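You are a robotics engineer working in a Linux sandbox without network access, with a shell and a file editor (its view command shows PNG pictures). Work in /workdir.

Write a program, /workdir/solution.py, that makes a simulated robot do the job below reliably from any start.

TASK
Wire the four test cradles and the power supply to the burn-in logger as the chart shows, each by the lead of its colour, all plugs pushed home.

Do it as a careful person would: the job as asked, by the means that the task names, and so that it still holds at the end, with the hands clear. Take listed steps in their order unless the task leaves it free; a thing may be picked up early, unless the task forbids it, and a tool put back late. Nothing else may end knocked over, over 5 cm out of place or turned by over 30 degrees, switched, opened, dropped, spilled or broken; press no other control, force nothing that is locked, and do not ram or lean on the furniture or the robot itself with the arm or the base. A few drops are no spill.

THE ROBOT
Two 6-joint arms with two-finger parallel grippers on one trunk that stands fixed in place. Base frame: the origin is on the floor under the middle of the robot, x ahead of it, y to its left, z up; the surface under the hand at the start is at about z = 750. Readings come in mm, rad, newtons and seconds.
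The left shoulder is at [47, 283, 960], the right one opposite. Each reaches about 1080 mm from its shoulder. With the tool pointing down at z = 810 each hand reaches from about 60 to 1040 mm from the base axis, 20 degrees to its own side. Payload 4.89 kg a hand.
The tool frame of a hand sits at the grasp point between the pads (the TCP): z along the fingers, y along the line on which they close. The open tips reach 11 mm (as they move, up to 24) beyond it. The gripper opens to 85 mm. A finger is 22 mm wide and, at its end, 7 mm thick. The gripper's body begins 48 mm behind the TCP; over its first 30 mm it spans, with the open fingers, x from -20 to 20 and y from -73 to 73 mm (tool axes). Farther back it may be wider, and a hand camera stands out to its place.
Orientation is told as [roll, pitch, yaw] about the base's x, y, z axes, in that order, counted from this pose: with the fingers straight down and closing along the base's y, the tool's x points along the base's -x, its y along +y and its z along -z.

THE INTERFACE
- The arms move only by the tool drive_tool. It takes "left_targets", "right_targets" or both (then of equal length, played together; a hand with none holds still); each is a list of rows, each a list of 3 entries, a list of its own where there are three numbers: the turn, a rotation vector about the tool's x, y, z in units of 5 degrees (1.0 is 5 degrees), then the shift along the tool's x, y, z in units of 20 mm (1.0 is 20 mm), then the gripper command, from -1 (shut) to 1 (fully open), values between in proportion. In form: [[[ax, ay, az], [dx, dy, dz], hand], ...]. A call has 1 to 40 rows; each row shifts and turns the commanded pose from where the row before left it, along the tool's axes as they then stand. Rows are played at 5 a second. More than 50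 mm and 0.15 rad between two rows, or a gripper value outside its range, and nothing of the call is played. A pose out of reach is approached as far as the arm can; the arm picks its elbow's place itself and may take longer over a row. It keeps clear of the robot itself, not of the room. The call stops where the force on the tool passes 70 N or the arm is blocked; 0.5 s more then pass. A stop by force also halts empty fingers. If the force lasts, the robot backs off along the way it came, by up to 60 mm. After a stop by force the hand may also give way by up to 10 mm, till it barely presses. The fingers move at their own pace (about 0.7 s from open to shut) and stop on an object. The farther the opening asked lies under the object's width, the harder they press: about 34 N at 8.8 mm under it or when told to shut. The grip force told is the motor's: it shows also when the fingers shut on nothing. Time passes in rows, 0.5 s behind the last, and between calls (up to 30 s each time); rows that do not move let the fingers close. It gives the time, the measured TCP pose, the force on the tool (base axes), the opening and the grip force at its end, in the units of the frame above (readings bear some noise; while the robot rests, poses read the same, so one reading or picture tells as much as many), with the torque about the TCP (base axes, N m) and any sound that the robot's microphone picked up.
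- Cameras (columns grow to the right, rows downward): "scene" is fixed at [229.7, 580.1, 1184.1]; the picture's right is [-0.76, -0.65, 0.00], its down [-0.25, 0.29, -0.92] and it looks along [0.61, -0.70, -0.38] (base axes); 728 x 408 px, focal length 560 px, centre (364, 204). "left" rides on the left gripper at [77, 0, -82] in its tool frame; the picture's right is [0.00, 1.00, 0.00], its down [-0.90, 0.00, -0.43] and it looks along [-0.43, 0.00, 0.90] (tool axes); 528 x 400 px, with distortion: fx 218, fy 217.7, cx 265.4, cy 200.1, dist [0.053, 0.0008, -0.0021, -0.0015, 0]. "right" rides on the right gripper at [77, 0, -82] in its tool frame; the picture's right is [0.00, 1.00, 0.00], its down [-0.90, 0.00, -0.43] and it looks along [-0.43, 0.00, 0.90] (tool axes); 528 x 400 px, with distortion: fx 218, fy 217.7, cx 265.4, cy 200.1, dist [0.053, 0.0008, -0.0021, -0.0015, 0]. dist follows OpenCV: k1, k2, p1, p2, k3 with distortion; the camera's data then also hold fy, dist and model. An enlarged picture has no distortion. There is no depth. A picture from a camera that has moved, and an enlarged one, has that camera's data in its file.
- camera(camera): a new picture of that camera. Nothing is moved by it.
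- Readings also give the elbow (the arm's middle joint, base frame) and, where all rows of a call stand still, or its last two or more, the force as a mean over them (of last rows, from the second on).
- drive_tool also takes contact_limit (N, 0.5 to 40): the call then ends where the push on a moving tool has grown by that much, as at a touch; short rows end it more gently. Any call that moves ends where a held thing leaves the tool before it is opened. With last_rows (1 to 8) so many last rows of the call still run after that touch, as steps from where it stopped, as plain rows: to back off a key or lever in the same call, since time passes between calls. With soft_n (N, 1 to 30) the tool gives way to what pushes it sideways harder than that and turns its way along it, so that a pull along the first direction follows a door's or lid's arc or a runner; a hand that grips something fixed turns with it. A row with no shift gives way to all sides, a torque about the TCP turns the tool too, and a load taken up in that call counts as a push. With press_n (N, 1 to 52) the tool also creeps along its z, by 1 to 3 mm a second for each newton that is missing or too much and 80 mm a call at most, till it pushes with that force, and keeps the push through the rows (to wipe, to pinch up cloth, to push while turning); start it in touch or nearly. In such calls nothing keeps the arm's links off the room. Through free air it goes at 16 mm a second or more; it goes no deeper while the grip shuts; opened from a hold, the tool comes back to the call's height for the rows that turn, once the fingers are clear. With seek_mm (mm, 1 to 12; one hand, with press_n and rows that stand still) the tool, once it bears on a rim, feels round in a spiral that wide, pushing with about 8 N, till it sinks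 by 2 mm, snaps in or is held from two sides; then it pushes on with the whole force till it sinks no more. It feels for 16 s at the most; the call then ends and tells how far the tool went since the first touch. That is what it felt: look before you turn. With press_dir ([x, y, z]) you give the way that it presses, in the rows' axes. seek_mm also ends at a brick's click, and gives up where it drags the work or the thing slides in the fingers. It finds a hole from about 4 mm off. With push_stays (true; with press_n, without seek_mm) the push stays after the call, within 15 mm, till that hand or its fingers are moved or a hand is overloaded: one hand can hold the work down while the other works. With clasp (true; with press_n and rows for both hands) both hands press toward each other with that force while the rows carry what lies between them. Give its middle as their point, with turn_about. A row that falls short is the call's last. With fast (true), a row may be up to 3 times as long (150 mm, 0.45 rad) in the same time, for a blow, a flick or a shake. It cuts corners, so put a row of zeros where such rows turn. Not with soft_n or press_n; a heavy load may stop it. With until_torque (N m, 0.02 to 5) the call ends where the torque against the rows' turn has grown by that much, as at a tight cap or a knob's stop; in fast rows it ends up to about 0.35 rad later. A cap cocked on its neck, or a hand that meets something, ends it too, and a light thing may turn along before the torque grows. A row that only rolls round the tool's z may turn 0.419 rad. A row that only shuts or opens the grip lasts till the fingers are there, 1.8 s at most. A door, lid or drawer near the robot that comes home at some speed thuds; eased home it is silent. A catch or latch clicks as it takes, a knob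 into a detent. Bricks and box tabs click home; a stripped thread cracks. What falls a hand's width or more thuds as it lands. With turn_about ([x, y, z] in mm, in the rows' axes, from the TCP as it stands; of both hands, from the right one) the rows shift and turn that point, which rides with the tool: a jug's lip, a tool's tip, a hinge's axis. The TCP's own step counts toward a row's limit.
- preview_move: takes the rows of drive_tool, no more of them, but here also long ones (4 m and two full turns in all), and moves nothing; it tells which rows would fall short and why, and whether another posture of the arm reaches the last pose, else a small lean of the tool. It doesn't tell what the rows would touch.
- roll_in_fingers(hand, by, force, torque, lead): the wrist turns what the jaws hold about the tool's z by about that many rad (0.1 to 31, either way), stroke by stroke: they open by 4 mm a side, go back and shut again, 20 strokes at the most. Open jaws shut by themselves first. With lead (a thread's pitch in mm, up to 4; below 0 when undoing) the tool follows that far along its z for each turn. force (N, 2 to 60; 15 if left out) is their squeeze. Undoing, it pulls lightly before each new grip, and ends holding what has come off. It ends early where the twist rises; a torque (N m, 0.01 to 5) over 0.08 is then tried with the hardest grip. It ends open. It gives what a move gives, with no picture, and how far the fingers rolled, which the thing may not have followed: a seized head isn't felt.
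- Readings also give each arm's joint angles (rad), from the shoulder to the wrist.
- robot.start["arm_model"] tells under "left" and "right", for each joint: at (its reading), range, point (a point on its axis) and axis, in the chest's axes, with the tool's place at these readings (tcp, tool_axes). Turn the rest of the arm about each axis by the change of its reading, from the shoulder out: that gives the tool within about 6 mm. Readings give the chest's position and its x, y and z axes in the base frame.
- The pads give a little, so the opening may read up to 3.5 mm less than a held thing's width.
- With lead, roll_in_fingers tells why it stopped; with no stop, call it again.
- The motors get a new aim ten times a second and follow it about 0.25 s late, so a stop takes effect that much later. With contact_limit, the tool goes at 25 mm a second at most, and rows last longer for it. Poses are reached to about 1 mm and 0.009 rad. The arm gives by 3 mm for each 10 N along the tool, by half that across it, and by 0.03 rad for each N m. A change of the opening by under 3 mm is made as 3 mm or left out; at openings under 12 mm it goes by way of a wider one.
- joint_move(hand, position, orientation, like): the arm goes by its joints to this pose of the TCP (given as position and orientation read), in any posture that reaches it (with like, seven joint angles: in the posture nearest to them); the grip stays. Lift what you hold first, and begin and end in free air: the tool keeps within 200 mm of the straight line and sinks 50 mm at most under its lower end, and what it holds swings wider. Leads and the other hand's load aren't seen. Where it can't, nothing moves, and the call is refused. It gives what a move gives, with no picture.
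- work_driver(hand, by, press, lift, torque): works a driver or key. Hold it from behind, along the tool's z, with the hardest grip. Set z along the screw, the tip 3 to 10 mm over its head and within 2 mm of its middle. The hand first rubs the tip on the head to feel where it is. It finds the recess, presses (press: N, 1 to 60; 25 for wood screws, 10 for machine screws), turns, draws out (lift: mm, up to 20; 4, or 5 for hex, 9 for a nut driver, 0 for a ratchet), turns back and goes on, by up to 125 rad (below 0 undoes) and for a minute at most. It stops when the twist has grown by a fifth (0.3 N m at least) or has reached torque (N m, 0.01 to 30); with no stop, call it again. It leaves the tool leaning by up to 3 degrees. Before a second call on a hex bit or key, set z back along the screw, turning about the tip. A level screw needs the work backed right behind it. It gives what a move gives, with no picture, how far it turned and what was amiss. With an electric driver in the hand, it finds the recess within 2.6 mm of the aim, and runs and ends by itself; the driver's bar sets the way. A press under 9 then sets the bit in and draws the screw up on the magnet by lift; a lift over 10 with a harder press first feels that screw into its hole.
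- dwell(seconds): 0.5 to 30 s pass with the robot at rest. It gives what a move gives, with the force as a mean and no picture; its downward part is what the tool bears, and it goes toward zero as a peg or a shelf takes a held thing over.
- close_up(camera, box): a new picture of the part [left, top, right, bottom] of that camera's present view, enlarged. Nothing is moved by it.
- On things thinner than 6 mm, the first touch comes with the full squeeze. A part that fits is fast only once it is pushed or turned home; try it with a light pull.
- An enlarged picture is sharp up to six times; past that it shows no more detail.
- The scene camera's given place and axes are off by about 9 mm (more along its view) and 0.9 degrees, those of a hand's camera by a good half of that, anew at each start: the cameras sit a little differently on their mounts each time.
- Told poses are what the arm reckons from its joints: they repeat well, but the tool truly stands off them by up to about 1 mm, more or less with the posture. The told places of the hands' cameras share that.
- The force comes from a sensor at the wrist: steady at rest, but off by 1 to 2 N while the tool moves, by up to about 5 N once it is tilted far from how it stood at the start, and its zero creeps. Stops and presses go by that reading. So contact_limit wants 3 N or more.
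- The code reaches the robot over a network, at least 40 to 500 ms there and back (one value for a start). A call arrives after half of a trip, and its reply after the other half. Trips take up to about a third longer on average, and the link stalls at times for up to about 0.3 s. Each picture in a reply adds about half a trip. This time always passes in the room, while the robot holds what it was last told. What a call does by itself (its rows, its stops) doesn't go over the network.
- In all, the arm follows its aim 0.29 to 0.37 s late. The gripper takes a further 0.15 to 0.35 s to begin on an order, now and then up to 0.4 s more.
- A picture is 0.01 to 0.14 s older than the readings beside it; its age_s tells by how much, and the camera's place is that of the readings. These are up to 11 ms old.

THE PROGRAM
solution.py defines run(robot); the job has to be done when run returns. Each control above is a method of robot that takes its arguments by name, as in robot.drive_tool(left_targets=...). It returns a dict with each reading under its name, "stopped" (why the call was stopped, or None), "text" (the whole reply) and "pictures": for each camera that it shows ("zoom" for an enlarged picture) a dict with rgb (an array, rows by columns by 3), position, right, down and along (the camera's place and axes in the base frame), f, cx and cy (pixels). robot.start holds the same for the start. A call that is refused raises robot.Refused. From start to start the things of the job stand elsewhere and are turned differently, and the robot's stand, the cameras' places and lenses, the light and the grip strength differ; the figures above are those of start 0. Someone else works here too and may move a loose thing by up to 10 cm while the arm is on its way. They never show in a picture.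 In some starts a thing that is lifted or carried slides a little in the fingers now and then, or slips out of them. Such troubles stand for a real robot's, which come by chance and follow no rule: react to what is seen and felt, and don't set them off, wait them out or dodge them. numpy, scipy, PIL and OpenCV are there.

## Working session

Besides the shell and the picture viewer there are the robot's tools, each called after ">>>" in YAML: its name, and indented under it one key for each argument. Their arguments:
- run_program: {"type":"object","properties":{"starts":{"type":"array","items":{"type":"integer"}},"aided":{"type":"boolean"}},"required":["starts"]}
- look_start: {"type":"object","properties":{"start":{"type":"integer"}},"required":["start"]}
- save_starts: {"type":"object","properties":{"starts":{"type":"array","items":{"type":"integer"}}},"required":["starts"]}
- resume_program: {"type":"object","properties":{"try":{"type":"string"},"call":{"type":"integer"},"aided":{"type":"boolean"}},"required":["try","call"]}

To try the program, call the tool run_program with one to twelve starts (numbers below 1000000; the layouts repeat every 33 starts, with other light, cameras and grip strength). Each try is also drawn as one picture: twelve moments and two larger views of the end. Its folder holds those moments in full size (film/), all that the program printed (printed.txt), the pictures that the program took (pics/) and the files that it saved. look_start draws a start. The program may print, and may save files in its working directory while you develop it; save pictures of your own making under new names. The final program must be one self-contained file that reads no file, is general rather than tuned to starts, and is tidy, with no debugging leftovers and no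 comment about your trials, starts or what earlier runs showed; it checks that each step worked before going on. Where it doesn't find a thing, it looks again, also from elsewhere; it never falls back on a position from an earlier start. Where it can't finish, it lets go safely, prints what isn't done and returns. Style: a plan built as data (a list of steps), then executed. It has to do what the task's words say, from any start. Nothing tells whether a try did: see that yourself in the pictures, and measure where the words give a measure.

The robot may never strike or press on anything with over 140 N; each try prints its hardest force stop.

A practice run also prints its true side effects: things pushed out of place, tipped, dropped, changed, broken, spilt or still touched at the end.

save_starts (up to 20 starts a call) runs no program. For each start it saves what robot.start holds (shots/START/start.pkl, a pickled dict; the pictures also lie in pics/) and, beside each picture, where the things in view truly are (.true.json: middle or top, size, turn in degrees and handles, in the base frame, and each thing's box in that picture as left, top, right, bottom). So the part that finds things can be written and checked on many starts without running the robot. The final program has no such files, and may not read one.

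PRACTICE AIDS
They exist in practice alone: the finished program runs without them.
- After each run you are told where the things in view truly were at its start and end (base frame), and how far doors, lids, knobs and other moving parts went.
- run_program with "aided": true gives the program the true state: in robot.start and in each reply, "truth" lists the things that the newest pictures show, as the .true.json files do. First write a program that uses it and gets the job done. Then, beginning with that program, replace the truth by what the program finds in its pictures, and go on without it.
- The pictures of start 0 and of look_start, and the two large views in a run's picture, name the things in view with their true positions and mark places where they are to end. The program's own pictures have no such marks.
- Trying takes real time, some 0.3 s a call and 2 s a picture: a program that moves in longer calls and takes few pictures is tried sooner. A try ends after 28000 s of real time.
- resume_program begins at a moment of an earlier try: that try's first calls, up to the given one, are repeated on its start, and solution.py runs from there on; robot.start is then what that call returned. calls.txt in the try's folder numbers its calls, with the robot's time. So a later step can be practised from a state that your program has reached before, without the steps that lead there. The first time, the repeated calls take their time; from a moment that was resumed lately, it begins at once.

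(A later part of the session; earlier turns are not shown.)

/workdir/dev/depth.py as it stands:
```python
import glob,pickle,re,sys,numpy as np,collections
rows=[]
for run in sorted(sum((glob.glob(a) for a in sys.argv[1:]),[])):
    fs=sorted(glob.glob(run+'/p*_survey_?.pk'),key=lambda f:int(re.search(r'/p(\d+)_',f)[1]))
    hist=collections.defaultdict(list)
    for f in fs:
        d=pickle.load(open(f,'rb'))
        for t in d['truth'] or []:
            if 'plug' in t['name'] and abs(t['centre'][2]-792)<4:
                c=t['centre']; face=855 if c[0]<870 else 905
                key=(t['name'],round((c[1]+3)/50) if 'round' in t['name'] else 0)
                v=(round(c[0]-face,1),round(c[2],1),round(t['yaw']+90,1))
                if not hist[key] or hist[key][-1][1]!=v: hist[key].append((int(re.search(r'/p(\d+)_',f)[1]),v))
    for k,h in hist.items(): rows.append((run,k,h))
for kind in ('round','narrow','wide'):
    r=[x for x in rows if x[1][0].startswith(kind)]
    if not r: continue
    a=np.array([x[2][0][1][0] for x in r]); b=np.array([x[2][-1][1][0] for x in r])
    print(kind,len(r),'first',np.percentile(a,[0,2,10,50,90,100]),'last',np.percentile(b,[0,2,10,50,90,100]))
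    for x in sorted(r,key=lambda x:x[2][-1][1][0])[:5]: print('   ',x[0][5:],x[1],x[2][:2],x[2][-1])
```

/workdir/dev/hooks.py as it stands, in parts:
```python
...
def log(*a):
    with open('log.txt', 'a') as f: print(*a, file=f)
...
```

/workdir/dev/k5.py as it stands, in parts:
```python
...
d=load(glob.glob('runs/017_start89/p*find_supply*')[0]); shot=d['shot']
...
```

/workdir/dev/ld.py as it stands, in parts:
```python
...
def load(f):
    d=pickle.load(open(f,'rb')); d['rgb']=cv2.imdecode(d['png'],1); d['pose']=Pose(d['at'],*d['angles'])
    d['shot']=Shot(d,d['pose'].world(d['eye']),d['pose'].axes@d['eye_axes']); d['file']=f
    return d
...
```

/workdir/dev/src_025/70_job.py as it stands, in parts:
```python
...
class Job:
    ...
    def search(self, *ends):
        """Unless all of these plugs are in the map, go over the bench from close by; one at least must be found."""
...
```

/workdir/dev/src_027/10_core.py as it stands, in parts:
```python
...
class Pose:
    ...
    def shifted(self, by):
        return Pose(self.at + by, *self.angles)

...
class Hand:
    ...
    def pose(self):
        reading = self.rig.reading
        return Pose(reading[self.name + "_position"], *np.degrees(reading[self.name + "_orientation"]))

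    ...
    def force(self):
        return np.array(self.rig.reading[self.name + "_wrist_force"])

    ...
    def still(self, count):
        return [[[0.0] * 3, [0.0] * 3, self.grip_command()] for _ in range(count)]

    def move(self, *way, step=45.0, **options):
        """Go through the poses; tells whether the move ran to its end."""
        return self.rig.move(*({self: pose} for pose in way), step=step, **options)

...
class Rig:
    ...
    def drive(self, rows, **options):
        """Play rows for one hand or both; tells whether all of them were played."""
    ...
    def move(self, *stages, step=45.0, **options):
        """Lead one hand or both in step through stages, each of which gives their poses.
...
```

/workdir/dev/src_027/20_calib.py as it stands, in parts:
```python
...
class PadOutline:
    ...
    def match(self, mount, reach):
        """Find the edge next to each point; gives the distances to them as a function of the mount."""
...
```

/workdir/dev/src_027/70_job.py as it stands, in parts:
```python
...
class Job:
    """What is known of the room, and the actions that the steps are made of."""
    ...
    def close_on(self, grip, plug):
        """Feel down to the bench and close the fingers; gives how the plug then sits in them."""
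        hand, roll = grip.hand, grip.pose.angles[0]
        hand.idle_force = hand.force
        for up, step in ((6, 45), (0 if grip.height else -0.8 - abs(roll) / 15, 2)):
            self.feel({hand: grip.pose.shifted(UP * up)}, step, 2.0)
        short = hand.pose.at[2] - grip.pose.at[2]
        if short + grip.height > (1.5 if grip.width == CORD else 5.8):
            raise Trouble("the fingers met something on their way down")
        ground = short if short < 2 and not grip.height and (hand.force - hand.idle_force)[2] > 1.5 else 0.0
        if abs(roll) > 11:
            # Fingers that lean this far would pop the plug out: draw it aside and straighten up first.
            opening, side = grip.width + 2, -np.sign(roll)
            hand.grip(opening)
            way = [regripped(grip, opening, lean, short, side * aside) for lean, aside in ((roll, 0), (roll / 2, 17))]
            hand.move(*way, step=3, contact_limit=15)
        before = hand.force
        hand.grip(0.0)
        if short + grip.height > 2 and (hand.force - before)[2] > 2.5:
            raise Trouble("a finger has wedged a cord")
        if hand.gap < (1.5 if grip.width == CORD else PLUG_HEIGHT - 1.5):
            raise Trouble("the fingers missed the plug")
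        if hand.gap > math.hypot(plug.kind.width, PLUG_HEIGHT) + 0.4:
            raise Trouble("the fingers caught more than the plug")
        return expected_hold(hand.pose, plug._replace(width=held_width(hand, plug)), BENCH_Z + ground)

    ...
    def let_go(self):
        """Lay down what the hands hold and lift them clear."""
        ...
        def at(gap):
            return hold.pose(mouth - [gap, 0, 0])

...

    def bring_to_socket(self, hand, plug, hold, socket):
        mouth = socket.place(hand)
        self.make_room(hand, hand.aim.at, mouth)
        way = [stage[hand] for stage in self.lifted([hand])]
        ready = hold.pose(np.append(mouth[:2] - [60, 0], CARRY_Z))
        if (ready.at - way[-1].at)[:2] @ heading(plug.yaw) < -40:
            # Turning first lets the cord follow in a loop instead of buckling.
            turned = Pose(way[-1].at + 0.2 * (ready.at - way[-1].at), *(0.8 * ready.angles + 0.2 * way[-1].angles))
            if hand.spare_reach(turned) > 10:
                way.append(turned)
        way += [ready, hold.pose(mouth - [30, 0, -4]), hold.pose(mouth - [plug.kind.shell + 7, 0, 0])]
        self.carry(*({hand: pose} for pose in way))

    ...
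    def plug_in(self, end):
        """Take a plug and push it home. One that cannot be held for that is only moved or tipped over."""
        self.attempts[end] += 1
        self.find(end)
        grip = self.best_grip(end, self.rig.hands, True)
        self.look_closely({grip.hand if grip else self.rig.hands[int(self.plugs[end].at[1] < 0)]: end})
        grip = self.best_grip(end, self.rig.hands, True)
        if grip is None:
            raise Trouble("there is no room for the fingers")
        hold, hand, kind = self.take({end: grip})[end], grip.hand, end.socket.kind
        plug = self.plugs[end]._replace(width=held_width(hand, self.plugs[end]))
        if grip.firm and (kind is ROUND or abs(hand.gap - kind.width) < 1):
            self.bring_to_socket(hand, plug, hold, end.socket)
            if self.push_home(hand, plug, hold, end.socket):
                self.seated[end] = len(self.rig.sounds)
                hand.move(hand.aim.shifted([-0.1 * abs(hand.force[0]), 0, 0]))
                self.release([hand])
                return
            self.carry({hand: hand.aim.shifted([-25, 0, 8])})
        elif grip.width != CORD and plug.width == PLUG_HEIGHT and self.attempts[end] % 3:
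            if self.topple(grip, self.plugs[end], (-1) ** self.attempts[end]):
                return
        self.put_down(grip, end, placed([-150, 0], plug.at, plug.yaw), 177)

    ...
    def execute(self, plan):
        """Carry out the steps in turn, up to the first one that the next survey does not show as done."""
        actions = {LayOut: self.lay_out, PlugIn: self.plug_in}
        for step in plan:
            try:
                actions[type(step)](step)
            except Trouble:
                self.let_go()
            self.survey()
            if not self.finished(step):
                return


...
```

```bash
cd /workdir; show(){ echo "== $1 $2"; awk -v n=$2 '{ if (match($0,/^ +#[0-9]+/)) {c=substr($1,2)+0}; if (c>=n-16 && c<=n-3 && $0 !~ /pic/) print }' runs/$1/log.txt | cut -c1-215 | sed 's/stopped in row \([0-9]*\) ([a-z]* hand): the force on the tool changed by as much as w\?/STOP\1/; s/contact_limit/cl/' | sed -n '/> push /,/> do/p'; }; show 023_start239 163; show 024_start356 188; show 021_start202 260; show 021_start202 329; show 021_start215 276; show 021_start199 186
```

```text
== 023_start239 163
> push [-14.4    0.    25.98] -14.9
  #156 332.7 r 3 [872.1, -45.4, 813.0] [ -0.1 -14.9   0.2] F [0.1, -0.5, 0.1] gap 11.2 26.1   
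  #157 335.2 r 10 [883.4, -45.1, 813.1] [  0.2 -15.1  -0.3] F [7.1, 1.5, 1.6] gap 10.9 25.7 {'cl': 15} STOP9 ['heard: snap']
> pushed True front at [-0.2  0.6  0.6]
  #158 336.3 r 1 [883.2, -45.2, 812.9] [  0.3 -15.7  -0.2] F [8.8, 2.6, -0.1] gap 10.9 26.0   
  #159 338.4 r 2 [883.2, -45.2, 812.8] [  0.3 -15.7  -0.2] F [-0.4, -0.1, 0.7] gap 16.8 0.0   
  #160 340.3 r 1 [880.8, -45.5, 837.6] [  0.1 -15.2  -0.2] F [0.5, -0.1, -0.5] gap 17.2 0.2 {'cl': 8}  
== 024_start356 188
> push [-14.99   0.    26.38] -15.0
  #181 352.1 l 3 [820.8, 5.5, 812.8] [ -0.1 -15.    0.1] F [-0.3, -0.4, -0.1] gap 10.8 37.6   
  #182 354.8 l 10 [833.3, 5.3, 813.1] [  0.1 -14.7   0.1] F [-0.7, 0.0, -0.2] gap 10.8 37.8 {'cl': 15} STOP10 ['heard: snap']
> pushed True front at [ 0.3  0.1 -0.1]
  #183 355.7 l 1 [833.3, 5.3, 813.1] [  0.1 -14.7   0.1] F [-0.7, 0.0, -0.6] gap 10.8 38.2   
  #184 357.2 l 2 [833.3, 5.3, 813.1] [  0.5 -15.1   0. ] F [0.2, -0.6, 0.1] gap 16.8 0.0   
  #185 358.9 l 1 [833.4, 5.4, 837.7] [  0.5 -15.1   0. ] F [0.1, -0.2, -0.3] gap 16.8 0.0 {'cl': 8}  
== 021_start202 260
> push [-14.43   0.    26.66] -15.0
  #247 530.9 r 3 [825.9, -361.2, 814.2] [ -0.1 -15.2   0. ] F [1.7, -1.2, -3.6] gap 12.8 38.7   
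  #248 531.9 r 8 [825.4, -361.1, 813.2] [ -0.1 -15.1   0. ] F [0.9, -0.8, -0.6] gap 12.8 38.4 {'cl': 15} STOP1 
  #249 533.1 r 2 [820.4, -361.5, 813.7] [ -0.1 -15.1   0. ] F [0.2, -0.6, -0.3] gap 12.8 38.8   
> hold [-14.4   0.   26.7] -15.0 -> [-14.7   0.   25.5] -10.0
  #251 535.4 r 3 [827.8, -361.4, 814.2] [  0.1 -10.   -0.1] F [1.0, -0.5, -1.0] gap 12.8 38.6   
  #252 537.3 r 8 [829.5, -361.1, 814.1] [ 0.3 -9.3 -0.1] F [-0.4, 0.4, -0.4] gap 12.8 38.7 {'cl': 20} STOP6 
  #253 538.3 r 1 [828.2, -361.4, 815.3] [ -0.3 -10.9   0.5] F [0.3, -0.1, 2.1] gap 12.8 38.4   
  #254 543.5 r 10 [837.8, -360.9, 817.9] [ 0.2 -2.2  0.1] F [-1.0, -1.4, 0.7] gap 12.8 39.5 {'press_n': 25, 'seek_mm': 4} stopped in row 10 (right hand): it sank and bears again, or is held from tw ['the right tool 
> pushed True front at [-2.   0.4  0.3]
  #255 544.6 r 1 [837.9, -360.8, 817.9] [ 0.2 -2.   0.1] F [-2.6, -0.6, 0.1] gap 12.8 39.0   
  #256 546.3 r 2 [837.9, -360.9, 817.9] [ 0.2 -2.   0.1] F [0.7, -0.8, -0.8] gap 18.7 0.1   
  #257 548.1 r 1 [837.8, -360.9, 842.9] [ 0.2 -2.1  0.1] F [1.1, -0.3, -0.3] gap 18.7 0.1 {'cl': 8}  
== 021_start202 329
> push [-14.61   0.    26.97] -15.0
  #322 678.9 r 3 [823.7, -156.2, 813.9] [ -0.4 -15.1   0. ] F [1.0, -0.9, 0.2] gap 17.2 32.0   
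  #323 681.2 r 9 [833.3, -156.7, 813.9] [ -0.1 -15.3   0. ] F [6.5, 0.6, -1.1] gap 17.2 32.1 {'cl': 15} STOP8 ['heard: snap']
> pushed True front at [-0.7 -0.1  0.3]
  #324 682.3 r 1 [833.0, -156.8, 813.7] [  0.  -15.6   0. ] F [10.2, 1.9, -1.3] gap 17.2 32.3   
  #325 684.2 r 2 [833.0, -156.8, 813.7] [  0.  -15.6   0.1] F [0.6, -0.7, 0.4] gap 22.9 0.0   
  #326 686.0 r 1 [830.2, -156.8, 838.4] [ -0.2 -15.2   0.1] F [0.5, -0.6, -0.7] gap 22.9 0.1 {'cl': 8}  
== 021_start215 276
> push [-14.25   0.    25.98] -15.0
  #269 518.0 r 3 [823.4, -179.3, 813.7] [ -0.3 -14.9  -0.1] F [-0.2, -1.6, -0.4] gap 17.2 34.5   
  #270 520.4 r 10 [833.0, -178.7, 813.6] [  0.  -14.8  -0.1] F [5.5, -0.1, -1.8] gap 17.2 34.9 {'cl': 15} STOP9 ['heard: snap']
> pushed True front at [-1.7  0.3 -0.1]
  #271 521.2 r 1 [832.9, -178.8, 813.5] [  0.1 -15.1   0. ] F [5.6, 0.2, -2.3] gap 17.2 35.0   
  #272 522.9 r 2 [832.9, -178.8, 813.5] [  0.1 -15.1   0. ] F [-0.5, -2.2, -0.7] gap 22.8 0.0   
  #273 524.5 r 1 [830.6, -179.5, 839.3] [ -0.1 -14.9   0. ] F [0.5, -1.7, 0.5] gap 22.8 0.0 {'cl': 8}  
== 021_start199 186
> push [-14.02   0.    26.29] -15.2
  #178 427.6 l 3 [821.5, 4.6, 813.1] [ -0.4 -15.1   0. ] F [-0.7, 0.6, -0.1] gap 10.8 29.9   
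  #179 430.2 l 10 [829.6, 4.6, 813.6] [  0.1 -14.9   0. ] F [-0.7, 1.2, 1.5] gap 10.8 30.0 {'cl': 15} STOP9 
  #180 432.7 l 7 [834.7, 4.9, 813.4] [  0.1 -14.9   0. ] F [-3.8, 1.4, 2.5] gap 10.8 30.2 {'cl': 25} STOP7 ['heard: snap']
> pushed True front at [1.1 0.2 0.4]
  #181 433.9 l 1 [834.6, 4.9, 813.2] [  0.3 -15.3   0. ] F [-0.8, 1.0, 3.1] gap 10.8 29.6   
  #182 435.5 l 2 [834.6, 4.9, 813.2] [  0.3 -15.3   0. ] F [-0.2, 1.1, 0.3] gap 16.8 0.1   
  #183 437.5 l 1 [834.7, 4.6, 837.5] [  0.3 -15.3   0. ] F [-0.2, 0.8, 0.0] gap 16.8 0.1 {'cl': 8}  
```

```bash
cd /workdir; cat > dev/depth2.py <<'EOF'
import glob,pickle,re,sys,numpy as np,collections
R=[]
for run in sorted(sum((glob.glob(a) for a in sys.argv[1:]),[])):
    fs=sorted((int(re.search(r'/p(\d+)_',f)[1]),f) for f in glob.glob(run+'/p*_survey_?.pk'))
    L=open(run+'/log.txt').read().split('\n'); cur=None
    for i,l in enumerate(L):
        m=re.match(r'=== #(\d+) .* step (\w+) (wide|narrow|round) y=(\S+)',l)
        if m: cur=m
        if l.startswith('> pushed True'):
            prev=[x for x in L[i-4:i] if x.startswith('  #')][-1]; n=int(prev.split()[0][1:])
            fx=float(re.search(r' F \[([^,]+)',prev)[1]); dep=None
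            for k,f in [x for x in fs if x[0]>n][:4]:
                for t in pickle.load(open(f,'rb'))['truth'] or []:
                    if t['name']=='%s %s plug'%(cur[3],cur[2]) and abs(t['centre'][1]-float(cur[4]))<8 and abs(t['centre'][2]-792)<4:
                        dep=t['centre'][0]-(855 if t['centre'][0]<870 else 905)+{'round':13,'wide':14,'narrow':15}[cur[3]]
            if dep is not None: R.append((fx,dep,cur[3],'seek' in prev,run[5:],n))
for lo,hi in ((-99,-3),(-3,0),(0,2),(2,4),(4,6),(6,99)):
    print('Fx',lo,hi,dict(collections.Counter(r[1] for r in R if lo<=r[0]<hi)))
print('seek',dict(collections.Counter(r[1] for r in R if r[3])))
print([r for r in R if r[1]<0])
EOF
python dev/depth2.py 'runs/02[0134]_*'
```

```text
Traceback (most recent call last):
  File "/workdir/dev/depth2.py", line 5, in <module>
    L=open(run+'/log.txt').read().split('\n'); cur=None
      ~~~~^^^^^^^^^^^^^^^^
FileNotFoundError: [Errno 2] No such file or directory: 'runs/020_start191/log.txt'
```

```bash
cd /workdir; sed -i "s|^    fs=sorted((int|    if not glob.glob(run+'/log.txt'): continue\n    fs=sorted((int|" dev/depth2.py; python dev/depth2.py 'runs/02[0134]_*' 'runs/01[6-9]_*'
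```

```text
Fx -99 -3 {0.0: 90, -1.0: 1}
Fx -3 0 {0.0: 310, -1.0: 3, 1.0: 1}
Fx 0 2 {0.0: 18, -1.0: 1}
Fx 2 4 {-1.0: 2}
Fx 4 6 {-1.0: 5, 0.0: 5}
Fx 6 99 {-1.0: 9, 0.0: 9, -2.0: 1}
seek {0.0: 3, -1.0: 2}
[(7.5, -1.0, 'round', False, '018_start33', 155), (5.2, -1.0, 'narrow', False, '018_start35', 365), (-2.8, -1.0, 'round', False, '019_start170', 176), (5.3, -1.0, 'narrow', False, '019_start170', 243), (-3.1, -1.0, 'narrow', True, '019_start172', 346), (6.7, -1.0, 'wide', False, '019_start173', 337), (8.4, -1.0, 'round', False, '019_start175', 300), (3.8, -1.0, 'narrow', False, '019_start180', 384), (1.5, -1.0, 'narrow', False, '019_start184', 255), (5.7, -1.0, 'narrow', False, '019_start196', 222), (-1.0, -1.0, 'narrow', True, '021_start202', 254), (6.5, -1.0, 'wide', False, '021_start202', 323), (6.0, -1.0, 'narrow', False, '021_start204', 317), (5.6, -1.0, 'wide', False, '021_start210', 294), (6.1, -1.0, 'narrow', False, '021_start214', 223), (2.7, -1.0, 'narrow', False, '021_start214', 268), (5.5, -1.0, 'wide', False, '021_start215', 270), (8.8, -1.0, 'wide', False, '023_start234', 317), (6.2, -1.0, 'wide', False, '023_start238', 382), (7.1, -2.0, 'round', False, '023_start239', 157), (7.2, -1.0, 'narrow', False, '024_start323', 271), (-0.7, -1.0, 'round', False, '024_start356', 182)]
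```

```bash
cd /workdir; python - <<'EOF'
p='src/70_job.py'; s=open(p).read()
a='''                hand.move(hand.aim.shifted([-0.1 * abs(hand.force[0]), 0, 0]))
'''
assert a in s
s=s.replace(a,'''                self.press_down(hand)
''').replace('press_down','firm_up')
s=s.replace('''    def bring_to_socket(''','''    def firm_up(self, hand):
        """Press on a plug that has snapped in, for the arm's recoil may have drawn it back a little."""
        self.rig.drive({hand: hand.still(6)}, press_n=15, press_dir=hand.aim.axes[0].tolist())
        hand.aim = hand.pose

    def bring_to_socket(''')
open(p,'w').write(s)
EOF
cat > dev/press.py <<'EOF'

# ===== development only: compare ways of pressing a plug fully home =====
N = [0]
_firm = Job.firm_up
def depth(j, hand):
    T = j.rig.robot.close_up(camera=hand.name, box=[198, 190, 330, 290]).get('truth') or []
    T = [t for t in T if t['name'] == '%s %s plug' % (EXTRA['kind'], EXTRA['colour']) and abs(t['centre'][1] - EXTRA['socket'][1]) < 8]
    return T and T[0]['centre'][0] - (855 if j.face < 880 else 905) + {'round': 13, 'wide': 14, 'narrow': 15}[EXTRA['kind']]
def firm_up(j, hand):
    N[0] += 1; out = []
    def note(tag): out.append('%s x%.1f F%.1f d%s' % (tag, hand.pose.at[0], hand.force[0], depth(j, hand)))
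    note('snap')
    hand.move(hand.aim.shifted([-0.3 * (8 - hand.force[0]), 0, 0])); note('pulled')
    if N[0] % 2:
        _firm(j, hand); note('A')
    else:
        for push in (14, 2):
            hand.move(hand.aim.shifted([0.25 * (hand.force[0] + push), 0, 0])); note('B%d' % push)
    log('> EXP', EXTRA['kind'], ' | '.join(out))
Job.firm_up = firm_up
EOF
./mk.sh dev/press.py
```

```text
(no output)
```

>>> run_program:
  starts: [239,202]
  aided: true

```text
start 239: the program ran to its end; ended at 794 s after 422 calls; force stops 0; side effects: none; picture: runs/028_start239/film.png
truly, at the start (base frame, mm): black lead middle [874.0, 36.0, 752.0]; round black plug middle [878.0, 258.0, 754.0], turned -1.0 degrees; round black plug middle [871.0, -185.0, 754.0], turned 179.0 degrees; red lead middle [851.0, -61.0, 752.0]; narrow red plug middle [858.0, 159.0, 754.0], turned 1.0 degrees; wide red plug middle [835.0, -281.0, 754.0], turned 175.0 degrees; blue lead middle [790.0, 8.0, 752.0]; narrow blue plug middle [797.0, 228.0, 754.0], turned -2.0 degrees; wide blue plug middle [782.0, -214.0, 754.0], turned 178.0 degrees; yellow lead middle [752.0, -217.0, 753.0]; wide yellow plug middle [693.0, -7.0, 754.0], turned 14.0 degrees; narrow yellow plug middle [796.0, -432.0, 754.0], turned -165.0 degrees; white lead middle [724.0, -4.0, 752.0]; wide white plug middle [714.0, 214.0, 754.0], turned -2.0 degrees; narrow white plug middle [710.0, -221.0, 754.0], turned -180.0 degrees
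truly, at the end (base frame, mm): black lead middle [807.0, 107.0, 769.0]; round black plug middle [892.0, 260.0, 792.0], turned -90.0 degrees; round black plug middle [892.0, -45.0, 792.0], turned -90.0 degrees; red lead middle [802.0, 14.0, 769.0]; narrow red plug middle [890.0, 160.0, 792.0], turned -90.0 degrees; wide red plug middle [891.0, -128.0, 792.0], turned -90.0 degrees; blue lead middle [780.0, -24.0, 770.0]; narrow blue plug middle [890.0, 55.0, 792.0], turned -90.0 degrees; wide blue plug middle [891.0, -89.0, 792.0], turned -90.0 degrees; yellow lead middle [777.0, -251.0, 771.0]; wide yellow plug middle [891.0, -206.0, 792.0], turned -90.0 degrees; narrow yellow plug middle [890.0, -305.0, 792.0], turned -90.0 degrees; white lead middle [791.0, -287.0, 770.0]; wide white plug middle [891.0, -167.0, 792.0], turned -90.0 degrees; narrow white plug middle [890.0, -410.0, 792.0], turned -90.0 degrees; scroll wheel middle [970.0, 160.0, 830.0], turned to -0.0 degrees (shut 0.0, open 360.0)
truly, parts that move: scroll wheel turns from 0 (shut) to 360 (open) degrees: -0 at the start, -0 to -0 on the way, -0 at the end; right mouse button turns from 0 (shut) to 1 (open) degrees: -0 at the start, -0 to -0 on the way, -0 at the end; left mouse button turns from 0 (shut) to 1 (open) degrees: -0 at the start, -0 to -0 on the way, -0 at the end

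start 202: the program ran to its end; ended at 842 s after 444 calls; force stops 0; side effects: none; picture: runs/028_start202/film.png
truly, at the start (base frame, mm): black lead middle [814.0, 89.0, 752.0]; round black plug middle [807.0, 311.0, 754.0], turned 2.0 degrees; round black plug middle [820.0, -132.0, 754.0], turned -178.0 degrees; red lead middle [799.0, 0.0, 752.0]; narrow red plug middle [776.0, 219.0, 754.0], turned 6.0 degrees; wide red plug middle [821.0, -220.0, 754.0], turned -174.0 degrees; blue lead middle [672.0, -21.0, 753.0]; narrow blue plug middle [718.0, 193.0, 754.0], turned -14.0 degrees; wide blue plug middle [644.0, -240.0, 754.0], turned 170.0 degrees; yellow lead middle [731.0, -139.0, 752.0]; wide yellow plug middle [707.0, 81.0, 754.0], turned 13.0 degrees; narrow yellow plug middle [752.0, -358.0, 754.0], turned -174.0 degrees; white lead middle [663.0, -103.0, 752.0]; wide white plug middle [647.0, 116.0, 754.0], turned 5.0 degrees; narrow white plug middle [680.0, -321.0, 754.0], turned -180.0 degrees; scroll wheel middle [920.0, -360.0, 830.0], turned to -0.0 degrees (shut 0.0, open 360.0)
truly, at the end (base frame, mm): black lead middle [757.0, 157.0, 770.0]; round black plug middle [842.0, 310.0, 792.0], turned -90.0 degrees; round black plug middle [842.0, 5.0, 792.0], turned -90.0 degrees; red lead middle [752.0, 64.0, 769.0]; narrow red plug middle [840.0, 209.0, 792.0], turned -90.0 degrees; wide red plug middle [841.0, -78.0, 791.0], turned -90.0 degrees; blue lead middle [730.0, 27.0, 770.0]; narrow blue plug middle [840.0, 104.0, 792.0], turned -90.0 degrees; wide blue plug middle [841.0, -39.0, 792.0], turned -90.0 degrees; yellow lead middle [727.0, -202.0, 771.0]; wide yellow plug middle [841.0, -156.0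, 792.0], turned -90.0 degrees; narrow yellow plug middle [840.0, -255.0, 792.0], turned -90.0 degrees; white lead middle [740.0, -237.0, 770.0]; wide white plug middle [841.0, -117.0, 792.0], turned -90.0 degrees; narrow white plug middle [839.0, -360.0, 792.0], turned -90.0 degrees; scroll wheel middle [920.0, -255.0, 830.0], turned to -0.0 degrees (shut 0.0, open 360.0)
truly, parts that move: scroll wheel turns from 0 (shut) to 360 (open) degrees: -0 at the start, -0 to -0 on the way, -0 at the end; right mouse button turns from 0 (shut) to 1 (open) degrees: -0 at the start, -0 to -0 on the way, -0 at the end; left mouse button turns from 0 (shut) to 1 (open) degrees: -0 at the start, -0 to -0 on the way, -0 at the end; yellow thumb button slides from 0 (shut) to 1 (open) mm: -0 at the start, -0 to -0 on the way, -0 at the end
```

```bash
cd /workdir; cat dev/src_027/*.py > solution.py; grep -h "EXP\|pop" runs/028_*/log.txt | cut -c1-200; python sm.py 'runs/028_*'; python dev/depth2.py 'runs/028_*'
```

```text
> EXP round snap x834.3 F-0.5 d0.0 | pulled x834.1 F4.9 d0.0 | A x834.5 F-18.6 d0.0
> EXP round snap x835.0 F0.2 d0.0 | pulled x834.9 F3.0 d0.0 | B14 x835.1 F-8.3 d0.0 | B2 x835.1 F-4.8 d0.0
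> EXP wide snap x834.2 F0.4 d0.0 | pulled x833.9 F6.9 d0.0 | A x834.3 F-14.6 d0.0
> EXP narrow snap x832.3 F6.9 d-1.0 | pulled x832.1 F7.0 d-1.0 | B14 x832.5 F-10.6 d-1.0 | B2 x832.4 F-2.8 d-1.0
> EXP wide snap x834.8 F-1.1 d0.0 | pulled x834.3 F5.8 d0.0 | A x834.8 F-16.5 d0.0
> EXP narrow snap x834.2 F7.1 d0.0 | pulled x834.0 F6.7 d0.0 | B14 x834.3 F-5.9 d0.0 | B2 x834.3 F-5.6 d0.0
> EXP wide snap x834.3 F9.8 d0.0 | pulled x834.1 F6.9 d0.0 | A x835.4 F-17.4 d0.0
> EXP narrow snap x834.5 F-2.7 d0.0 | pulled x834.1 F7.5 d0.0 | B14 x834.4 F-8.9 d0.0 | B2 x834.3 F-3.4 d0.0
> EXP wide snap x834.1 F0.3 d0.0 | pulled x833.8 F3.7 d0.0 | A x834.1 F-16.1 d0.0
> EXP narrow snap x834.2 F-3.8 d0.0 | pulled x834.0 F6.6 d0.0 | B14 x834.3 F-7.2 d0.0 | B2 x834.2 F-4.6 d0.0
> EXP round snap x884.0 F0.0 d0.0 | pulled x883.6 F5.8 d0.0 | A x884.0 F-14.7 d0.0
> EXP round snap x885.2 F-4.1 d0.0 | pulled x884.8 F7.3 d0.0 | B14 x885.1 F-10.6 d0.0 | B2 x885.1 F-3.6 d0.0
> EXP wide snap x884.3 F-1.4 d0.0 | pulled x884.1 F6.9 d0.0 | A x884.6 F-15.3 d0.0
> EXP narrow snap x883.3 F-0.3 d0.0 | pulled x882.9 F6.3 d0.0 | B14 x883.2 F-10.0 d0.0 | B2 x883.1 F-5.4 d0.0
> EXP wide snap x884.8 F0.0 d0.0 | pulled x884.5 F6.4 d0.0 | A x884.9 F-15.2 d0.0
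> EXP narrow snap x882.9 F-3.5 d0.0 | pulled x882.5 F6.5 d0.0 | B14 x882.7 F-7.1 d0.0 | B2 x882.7 F-7.1 d0.0
> EXP wide snap x883.5 F-0.6 d0.0 | pulled x883.2 F7.1 d0.0 | A x883.6 F-15.4 d0.0
> EXP narrow snap x883.7 F-0.2 d0.0 | pulled x883.4 F6.1 d0.0 | B14 x883.7 F-11.2 d0.0 | B2 x883.6 F-3.2 d0.0
> EXP wide snap x883.7 F-1.6 d0.0 | pulled x883.3 F6.8 d0.0 | A x883.7 F-15.6 d0.0
> EXP narrow snap x883.3 F-0.3 d0.0 | pulled x883.2 F4.4 d0.0 | B14 x883.4 F-7.0 d0.0 | B2 x883.3 F-3.3 d0.0
202(4) 10/10: B= Y= W= R=OD#94 R= K=r10 Kr+ Kl+ Ww+ Wn+ Rw+ Rn+ Yw+ Yn+ Bw+ Bn+ real=1163
239(8) 10/10: Y= B= W= K=r15r13 R=r6 Kr+ Kl+ Ww+ Wn+ Rw+ Rn+ Yw+ Yn+ Bw+ Bn+ real=1117
Fx -99 -3 {0.0: 3}
Fx -3 0 {0.0: 9}
Fx 0 2 {0.0: 5}
Fx 2 4 {}
Fx 4 6 {}
Fx 6 99 {-1.0: 1, 0.0: 2}
seek {}
[(6.9, -1.0, 'narrow', False, '028_start202', 251)]
```

```bash
cd /workdir; python - <<'EOF'
p='src/70_job.py'; s=open(p).read()
a=s.index("    def firm_up"); b=s.index("    def bring_to_socket")
s=s[:a]+'''    def firm_up(self, hand):
        """Press firmly on a plug that has snapped in, which it may do just short of the bottom, and ease off."""
        self.rig.drive({hand: hand.still(7)}, press_n=24, press_dir=hand.aim.axes[0].tolist())
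        hand.move(hand.aim.shifted([0.25 * hand.force[0], 0, 0]))
        hand.aim = hand.pose

'''+s[b:]
open(p,'w').write(s)
p='dev/press.py'; s=open(p).read()
a=s.index("    hand.move(hand.aim.shifted([-0.3"); b=s.index("    log('> EXP'")
s=s[:a]+"    _firm(j, hand); note('A')\n"+s[b:]
open(p,'w').write(s)
EOF
./mk.sh dev/press.py
```

```text
(no output)
```

>>> run_program:
  starts: [202,214,215,234,238,502]
  aided: true

```text
start 202: the program ran to its end; ended at 834 s after 430 calls; force stops 0; side effects: none; picture: runs/029_start202/film.png
truly, at the start (base frame, mm): black lead middle [814.0, 89.0, 752.0]; round black plug middle [807.0, 311.0, 754.0], turned 2.0 degrees; round black plug middle [820.0, -132.0, 754.0], turned -178.0 degrees; red lead middle [799.0, 0.0, 752.0]; narrow red plug middle [776.0, 219.0, 754.0], turned 6.0 degrees; wide red plug middle [821.0, -220.0, 754.0], turned -174.0 degrees; blue lead middle [672.0, -21.0, 753.0]; narrow blue plug middle [718.0, 193.0, 754.0], turned -14.0 degrees; wide blue plug middle [644.0, -240.0, 754.0], turned 170.0 degrees; yellow lead middle [731.0, -139.0, 752.0]; wide yellow plug middle [707.0, 81.0, 754.0], turned 13.0 degrees; narrow yellow plug middle [752.0, -358.0, 754.0], turned -174.0 degrees; white lead middle [663.0, -103.0, 752.0]; wide white plug middle [647.0, 116.0, 754.0], turned 5.0 degrees; narrow white plug middle [680.0, -321.0, 754.0], turned -180.0 degrees; scroll wheel middle [920.0, -360.0, 830.0], turned to -0.0 degrees (shut 0.0, open 360.0)
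truly, at the end (base frame, mm): black lead middle [757.0, 157.0, 769.0]; round black plug middle [842.0, 310.0, 792.0], turned -90.0 degrees; round black plug middle [842.0, 5.0, 792.0], turned -90.0 degrees; red lead middle [752.0, 64.0, 769.0]; narrow red plug middle [840.0, 209.0, 792.0], turned -90.0 degrees; wide red plug middle [841.0, -78.0, 792.0], turned -90.0 degrees; blue lead middle [730.0, 27.0, 770.0]; narrow blue plug middle [840.0, 104.0, 792.0], turned -90.0 degrees; wide blue plug middle [841.0, -39.0, 792.0], turned -90.0 degrees; yellow lead middle [727.0, -202.0, 771.0]; wide yellow plug middle [841.0, -156.0, 792.0], turned -90.0 degrees; narrow yellow plug middle [840.0, -255.0, 792.0], turned -90.0 degrees; white lead middle [741.0, -238.0, 770.0]; wide white plug middle [841.0, -117.0, 792.0], turned -90.0 degrees; narrow white plug middle [840.0, -361.0, 792.0], turned -90.0 degrees; scroll wheel middle [920.0, -255.0, 830.0], turned to -0.0 degrees (shut 0.0, open 360.0)
truly, parts that move: scroll wheel turns from 0 (shut) to 360 (open) degrees: -0 at the start, -0 to -0 on the way, -0 at the end; right mouse button turns from 0 (shut) to 1 (open) degrees: -0 at the start, -0 to -0 on the way, -0 at the end; left mouse button turns from 0 (shut) to 1 (open) degrees: -0 at the start, -0 to -0 on the way, -0 at the end; yellow thumb button slides from 0 (shut) to 1 (open) mm: -0 at the start, -0 to -0 on the way, -0 at the end

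start 214: the program ran to its end; ended at 816 s after 428 calls; force stops 0; side effects: none; picture: runs/029_start214/film.png
truly, at the start (base frame, mm): black lead middle [863.0, 7.0, 752.0]; round black plug middle [873.0, 229.0, 754.0], turned -3.0 degrees; round black plug middle [852.0, -214.0, 754.0], turned 177.0 degrees; red lead middle [804.0, -223.0, 752.0]; narrow red plug middle [828.0, -4.0, 754.0], turned -6.0 degrees; wide red plug middle [780.0, -443.0, 754.0], turned 174.0 degrees; blue lead middle [800.0, -48.0, 753.0]; narrow blue plug middle [798.0, 173.0, 754.0], turned 0.0 degrees; wide blue plug middle [806.0, -269.0, 757.0], turned -178.0 degrees; yellow lead middle [773.0, -150.0, 753.0]; wide yellow plug middle [730.0, 55.0, 755.0], turned 36.0 degrees; narrow yellow plug middle [767.0, -367.0, 754.0], turned -177.0 degrees; white lead middle [747.0, -53.0, 752.0]; wide white plug middle [752.0, 161.0, 754.0], turned 13.0 degrees; narrow white plug middle [743.0, -268.0, 754.0], turned -178.0 degrees
truly, at the end (base frame, mm): black lead middle [807.0, 107.0, 769.0]; round black plug middle [892.0, 260.0, 792.0], turned -90.0 degrees; round black plug middle [892.0, -45.0, 792.0], turned -90.0 degrees; red lead middle [802.0, 14.0, 768.0]; narrow red plug middle [890.0, 159.0, 792.0], turned -90.0 degrees; wide red plug middle [891.0, -128.0, 791.0], turned -90.0 degrees; blue lead middle [780.0, -23.0, 770.0]; narrow blue plug middle [890.0, 54.0, 792.0], turned -90.0 degrees; wide blue plug middle [891.0, -89.0, 792.0], turned -90.0 degrees; yellow lead middle [777.0, -252.0, 770.0]; wide yellow plug middle [891.0, -206.0, 791.0], turned -90.0 degrees; narrow yellow plug middle [890.0, -305.0, 792.0], turned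 -90.0 degrees; white lead middle [790.0, -287.0, 769.0]; wide white plug middle [891.0, -167.0, 791.0], turned -89.0 degrees; narrow white plug middle [890.0, -410.0, 792.0], turned -90.0 degrees; scroll wheel middle [970.0, -305.0, 830.0], turned to -0.0 degrees (shut 0.0, open 360.0)
truly, parts that move: scroll wheel turns from 0 (shut) to 360 (open) degrees: -0 at the start, -0 to -0 on the way, -0 at the end; right mouse button turns from 0 (shut) to 1 (open) degrees: -0 at the start, -0 to -0 on the way, -0 at the end; left mouse button turns from 0 (shut) to 1 (open) degrees: -0 at the start, -0 to -0 on the way, -0 at the end; yellow thumb button slides from 0 (shut) to 1 (open) mm: -0 at the start, -0 to -0 on the way, -0 at the end

start 215: the program ran to its end; ended at 745 s after 425 calls; force stops 0; side effects: none; picture: runs/029_start215/film.png
truly, at the start (base frame, mm): black lead middle [803.0, -55.0, 752.0]; round black plug middle [817.0, 166.0, 754.0], turned -4.0 degrees; round black plug middle [789.0, -276.0, 754.0], turned 176.0 degrees; red lead middle [811.0, -181.0, 752.0]; narrow red plug middle [828.0, 38.0, 754.0], turned -4.0 degrees; wide red plug middle [794.0, -402.0, 754.0], turned 176.0 degrees; blue lead middle [732.0, -31.0, 752.0]; narrow blue plug middle [730.0, 189.0, 754.0], turned -1.0 degrees; wide blue plug middle [747.0, -252.0, 754.0], turned -173.0 degrees; yellow lead middle [679.0, -102.0, 752.0]; wide yellow plug middle [619.0, 111.0, 754.0], turned 16.0 degrees; narrow yellow plug middle [739.0, -314.0, 754.0], turned -164.0 degrees; white lead middle [632.0, -213.0, 752.0]; wide white plug middle [623.0, 8.0, 754.0], turned 3.0 degrees; narrow white plug middle [643.0, -433.0, 754.0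], turned -177.0 degrees; scroll wheel middle [920.0, -355.0, 830.0], turned to -0.0 degrees (shut 0.0, open 360.0)
truly, at the end (base frame, mm): black lead middle [757.0, 57.0, 770.0]; round black plug middle [842.0, 210.0, 792.0], turned -90.0 degrees; round black plug middle [842.0, -95.0, 792.0], turned -90.0 degrees; red lead middle [752.0, -36.0, 769.0]; narrow red plug middle [840.0, 109.0, 792.0], turned -90.0 degrees; wide red plug middle [841.0, -178.0, 792.0], turned -90.0 degrees; blue lead middle [730.0, -73.0, 770.0]; narrow blue plug middle [840.0, 5.0, 792.0], turned -90.0 degrees; wide blue plug middle [841.0, -139.0, 792.0], turned -90.0 degrees; yellow lead middle [727.0, -304.0, 769.0]; wide yellow plug middle [841.0, -256.0, 792.0], turned -90.0 degrees; narrow yellow plug middle [840.0, -355.0, 792.0], turned -90.0 degrees; white lead middle [740.0, -335.0, 774.0]; wide white plug middle [841.0, -217.0, 792.0], turned -90.0 degrees; narrow white plug middle [840.0, -461.0, 792.0], turned -90.0 degrees; scroll wheel middle [921.0, 110.0, 830.0], turned to -0.0 degrees (shut 0.0, open 360.0)
truly, parts that move: scroll wheel turns from 0 (shut) to 360 (open) degrees: -0 at the start, -0 to -0 on the way, -0 at the end; right mouse button turns from 0 (shut) to 1 (open) degrees: -0 at the start, -0 to -0 on the way, -0 at the end; left mouse button turns from 0 (shut) to 1 (open) degrees: -0 at the start, -0 to -0 on the way, -0 at the end

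start 234: the program ran to its end; ended at 896 s after 424 calls; force stops 0; side effects: none; picture: runs/029_start234/film.png
truly, at the start (base frame, mm): black lead middle [793.0, 33.0, 753.0]; round black plug middle [782.0, 254.0, 754.0], turned 4.0 degrees; round black plug middle [805.0, -188.0, 755.0], turned -175.0 degrees; red lead middle [775.0, -57.0, 752.0]; narrow red plug middle [746.0, 160.0, 754.0], turned 15.0 degrees; wide red plug middle [792.0, -278.0, 754.0], turned 179.0 degrees; blue lead middle [727.0, -2.0, 752.0]; narrow blue plug middle [720.0, 219.0, 754.0], turned 2.0 degrees; wide blue plug middle [733.0, -223.0, 754.0], turned -178.0 degrees; yellow lead middle [778.0, -156.0, 753.0]; wide yellow plug middle [822.0, 58.0, 754.0], turned -8.0 degrees; narrow yellow plug middle [756.0, -369.0, 754.0], turned -170.0 degrees; white lead middle [645.0, -73.0, 752.0]; wide white plug middle [678.0, 146.0, 754.0], turned -8.0 degrees; narrow white plug middle [613.0, -291.0, 754.0], turned 172.0 degrees; scroll wheel middle [921.0, 210.0, 830.0], turned to -0.0 degrees (shut 0.0, open 360.0)
truly, at the end (base frame, mm): black lead middle [756.0, 155.0, 772.0]; round black plug middle [842.0, 310.0, 792.0], turned -90.0 degrees; round black plug middle [842.0, 5.0, 792.0], turned -91.0 degrees; red lead middle [752.0, 66.0, 768.0]; narrow red plug middle [840.0, 209.0, 792.0], turned -90.0 degrees; wide red plug middle [841.0, -78.0, 792.0], turned -90.0 degrees; blue lead middle [730.0, 26.0, 770.0]; narrow blue plug middle [840.0, 104.0, 792.0], turned -90.0 degrees; wide blue plug middle [841.0, -39.0, 792.0], turned -90.0 degrees; yellow lead middle [727.0, -202.0, 771.0]; wide yellow plug middle [841.0, -156.0, 792.0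], turned -90.0 degrees; narrow yellow plug middle [840.0, -256.0, 792.0], turned -90.0 degrees; white lead middle [741.0, -238.0, 770.0]; wide white plug middle [841.0, -117.0, 792.0], turned -90.0 degrees; narrow white plug middle [840.0, -361.0, 792.0], turned -90.0 degrees; scroll wheel middle [920.0, -255.0, 830.0], turned to -0.0 degrees (shut 0.0, open 360.0)
truly, parts that move: scroll wheel turns from 0 (shut) to 360 (open) degrees: -0 at the start, -0 to -0 on the way, -0 at the end; right mouse button turns from 0 (shut) to 1 (open) degrees: -0 at the start, -0 to -0 on the way, -0 at the end; left mouse button turns from 0 (shut) to 1 (open) degrees: -0 at the start, -0 to -0 on the way, -0 at the end

start 238: the program ran to its end; ended at 735 s after 427 calls; force stops 0; side effects: none; picture: runs/029_start238/film.png
truly, at the start (base frame, mm): black lead middle [830.0, -38.0, 752.0]; round black plug middle [828.0, 184.0, 754.0], turned 0.0 degrees; round black plug middle [832.0, -260.0, 754.0], turned -180.0 degrees; red lead middle [796.0, 29.0, 752.0]; narrow red plug middle [816.0, 248.0, 754.0], turned -5.0 degrees; wide red plug middle [776.0, -192.0, 754.0], turned 175.0 degrees; blue lead middle [723.0, 62.0, 752.0]; narrow blue plug middle [715.0, 282.0, 754.0], turned 2.0 degrees; wide blue plug middle [730.0, -160.0, 754.0], turned -178.0 degrees; yellow lead middle [683.0, -185.0, 752.0]; wide yellow plug middle [710.0, 35.0, 754.0], turned -7.0 degrees; narrow yellow plug middle [656.0, -404.0, 754.0], turned 176.0 degrees; white lead middle [661.0, -90.0, 753.0]; wide white plug middle [637.0, 130.0, 754.0], turned 5.0 degrees; narrow white plug middle [723.0, -298.0, 754.0], turned -152.0 degrees; right mouse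 button middle [929.0, 228.0, 833.0], turned to -0.0 degrees (shut 0.0, open 1.0)
truly, at the end (base frame, mm): black lead middle [757.0, 157.0, 770.0]; round black plug middle [842.0, 310.0, 792.0], turned -90.0 degrees; round black plug middle [842.0, 5.0, 792.0], turned -90.0 degrees; red lead middle [752.0, 64.0, 769.0]; narrow red plug middle [840.0, 209.0, 792.0], turned -90.0 degrees; wide red plug middle [841.0, -79.0, 792.0], turned -90.0 degrees; blue lead middle [730.0, 27.0, 770.0]; narrow blue plug middle [840.0, 104.0, 792.0], turned -90.0 degrees; wide blue plug middle [841.0, -39.0, 792.0], turned -90.0 degrees; yellow lead middle [727.0, -203.0, 769.0]; wide yellow plug middle [841.0, -156.0, 792.0], turned -90.0 degrees; narrow yellow plug middle [840.0, -255.0, 792.0], turned -90.0 degrees; white lead middle [740.0, -235.0, 774.0]; wide white plug middle [841.0, -117.0, 792.0], turned -90.0 degrees; narrow white plug middle [840.0, -361.0, 792.0], turned -90.0 degrees; scroll wheel middle [921.0, 210.0, 830.0], turned to -0.0 degrees (shut 0.0, open 360.0)
truly, parts that move: right mouse button turns from 0 (shut) to 1 (open) degrees: -0 at the start, -0 to -0 on the way, -0 at the end; scroll wheel turns from 0 (shut) to 360 (open) degrees: -0 at the start, -0 to -0 on the way, -0 at the end; left mouse button turns from 0 (shut) to 1 (open) degrees: -0 at the start, -0 to -0 on the way, -0 at the end; yellow thumb button slides from 0 (shut) to 1 (open) mm: -0 at the start, -0 to -0 on the way, -0 at the end

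start 502: the program ran to its end; ended at 787 s after 406 calls; force stops 0; side effects: none; picture: runs/029_start502/film.png
truly, at the start (base frame, mm): black lead middle [830.0, -38.0, 752.0]; round black plug middle [828.0, 184.0, 754.0], turned 0.0 degrees; round black plug middle [832.0, -260.0, 754.0], turned -180.0 degrees; red lead middle [796.0, 29.0, 752.0]; narrow red plug middle [816.0, 248.0, 754.0], turned -5.0 degrees; wide red plug middle [776.0, -192.0, 754.0], turned 175.0 degrees; blue lead middle [723.0, 62.0, 752.0]; narrow blue plug middle [715.0, 282.0, 754.0], turned 2.0 degrees; wide blue plug middle [730.0, -160.0, 754.0], turned -178.0 degrees; yellow lead middle [683.0, -185.0, 752.0]; wide yellow plug middle [710.0, 35.0, 754.0], turned -7.0 degrees; narrow yellow plug middle [656.0, -404.0, 754.0], turned 176.0 degrees; white lead middle [661.0, -90.0, 753.0]; wide white plug middle [637.0, 130.0, 754.0], turned 5.0 degrees; narrow white plug middle [723.0, -298.0, 754.0], turned -152.0 degrees; scroll wheel middle [921.0, 210.0, 830.0], turned to -0.0 degrees (shut 0.0, open 360.0)
truly, at the end (base frame, mm): black lead middle [757.0, 157.0, 769.0]; round black plug middle [842.0, 310.0, 792.0], turned -90.0 degrees; round black plug middle [842.0, 5.0, 792.0], turned -90.0 degrees; red lead middle [752.0, 64.0, 769.0]; narrow red plug middle [840.0, 209.0, 792.0], turned -90.0 degrees; wide red plug middle [841.0, -78.0, 792.0], turned -90.0 degrees; blue lead middle [730.0, 27.0, 770.0]; narrow blue plug middle [840.0, 105.0, 792.0], turned -90.0 degrees; wide blue plug middle [841.0, -39.0, 792.0], turned -90.0 degrees; yellow lead middle [727.0, -204.0, 769.0]; wide yellow plug middle [841.0, -156.0, 792.0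], turned -90.0 degrees; narrow yellow plug middle [840.0, -255.0, 792.0], turned -90.0 degrees; white lead middle [740.0, -235.0, 773.0]; wide white plug middle [841.0, -117.0, 792.0], turned -90.0 degrees; narrow white plug middle [840.0, -361.0, 792.0], turned -90.0 degrees; scroll wheel middle [920.0, -255.0, 830.0], turned to -0.0 degrees (shut 0.0, open 360.0)
truly, parts that move: scroll wheel turns from 0 (shut) to 360 (open) degrees: -0 at the start, -0 to -0 on the way, -0 at the end; right mouse button turns from 0 (shut) to 1 (open) degrees: -0 at the start, -0 to -0 on the way, -0 at the end; left mouse button turns from 0 (shut) to 1 (open) degrees: -0 at the start, -0 to -0 on the way, -0 at the end; yellow thumb button slides from 0 (shut) to 1 (open) mm: -0 at the start, -0 to -0 on the way, -0 at the end
```

```bash
cd /workdir; cat dev/src_027/*.py > solution.py; python - <<'EOF'
import glob,re,numpy as np
R=[]
for f in sorted(glob.glob('runs/029_*/log.txt')):
    L=open(f).read().split('\n')
    for i,l in enumerate(L):
        m=re.match(r'> EXP (\w+) snap x(\S+) F(\S+) d(\S+) \| A x(\S+) F(\S+) d(\S+)',l)
        if m:
            pf=float(re.search(r' F \[([^,]+)',[x for x in L[i-4:i] if 'press_n' in x][-1])[1])
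            R.append((f[14:17],m[1],float(m[3]),m[4],round(float(m[5])-float(m[2]),1),pf,float(m[6]),m[7]))
print(len(R),'moved',np.percentile([r[4] for r in R],[0,10,50,90,100]),'pressF',np.percentile([r[5] for r in R],[0,50,100]),'restF',np.percentile([r[6] for r in R],[0,50,100]))
for r in R:
    if r[3]!='0.0' or r[7]!='0.0' or r[2]>2 or r[4]>0.9: print(r)
EOF
python sm.py 'runs/029_*'; python dev/depth.py 'runs/029_*' | grep first
```

```text
60 moved [-0.2 -0.2  0.   0.1  1.6] pressF [-27.5 -24.  -20.8] restF [-8.   -5.05 -0.4 ]
('202', 'narrow', 8.8, '0.0', 0.3, -23.3, -5.3, '0.0')
('215', 'wide', 8.3, '-1.0', 1.6, -25.4, -5.7, '0.0')
('234', 'wide', 5.4, '0.0', 0.9, -25.1, -2.3, '0.0')
('238', 'wide', 5.9, '-1.0', 1.5, -21.0, -6.8, '0.0')
('502', 'round', 5.8, '-2.0', 1.4, -23.6, -4.1, '0.0')
202(4) 10/10: B= Y= W= R=OD#94 R= K=r13 Kr+ Kl+ Ww+ Wn+ Rw+ Rn+ Yw+ Yn+h#333 Bw+ Bn+ real=1138
214(16) 10/10: B=:HELD#29 B=r10 Y= W= K=r13 R= Kr+ Kl+ Ww+ Wn+ Rw+ Rn+h#285 Yw+ Yn+ Bw+ Bn+ real=1127
215(17) 10/10: Y= R=OD#49 R=r10 W=r10 B= K=r13 Kr+ Kl+ Yw+ Yn+ Rw+ Rn+ Ww+ Wn+ Bw+ Bn+ real=1087
234(3) 10/10: W= K= Y=OD#72 Y= B= R= Rw+ Rn+ Ww+ Wn+ Kr+ Kl+ Yw+ Yn+ Bw+ Bn+ real=1181
238(7) 10/10: W= R=r13 B= Y= K=r17OD#118 K= Kr+ Kl+ Yw+ Yn+ Rw+ Rn+ Ww+ Wn+ Bw+ Bn+ real=1032
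502(7) 10/10: W= R=r13 B= Y= K=r17r17! Kr+ Kl+ Yw+ Yn+ Rw+ Rn+ Ww+ Wn+h#310 Bw+ Bn+ real=1082
round 12 first [-13. -13. -13. -13. -13. -13.] last [-13. -13. -13. -13. -13. -13.]
narrow 24 first [-15. -15. -15. -15. -15. -15.] last [-15. -15. -15. -15. -15. -15.]
wide 24 first [-14. -14. -14. -14. -14. -14.] last [-14. -14. -14. -14. -14. -14.]
```

```bash
cd /workdir; python - <<'EOF'
p='src/70_job.py'; s=open(p).read()
a='''            except Trouble:
                self.let_go()
'''
assert s.count(a)==1
s=s.replace(a,'''            except Trouble as trouble:
                print(f"setback with the {step.colour} lead: {trouble}")
                self.let_go()
''')
open(p,'w').write(s)
EOF
cat src/*.py > solution.py; rm -rf dev/src_030; cp -r src dev/src_030; python -c "import ast;ast.parse(open('solution.py').read())"; awk 'length>120' solution.py | wc -l; md5sum solution.py; cat dev/src_027/*.py | diff - solution.py
```

```text
0
ad0bf92a9db6d418df47ad6eb94fc86b  solution.py
1563a1564,1569
>     def firm_up(self, hand):
>         """Press firmly on a plug that has snapped in, which it may do just short of the bottom, and ease off."""
>         self.rig.drive({hand: hand.still(7)}, press_n=24, press_dir=hand.aim.axes[0].tolist())
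>         hand.move(hand.aim.shifted([0.25 * hand.force[0], 0, 0]))
>         hand.aim = hand.pose
> 
1667c1673
<                 hand.move(hand.aim.shifted([-0.1 * abs(hand.force[0]), 0, 0]))
---
>                 self.firm_up(hand)
1690c1696,1697
<             except Trouble:
---
>             except Trouble as trouble:
>                 print(f"setback with the {step.colour} lead: {trouble}")
```

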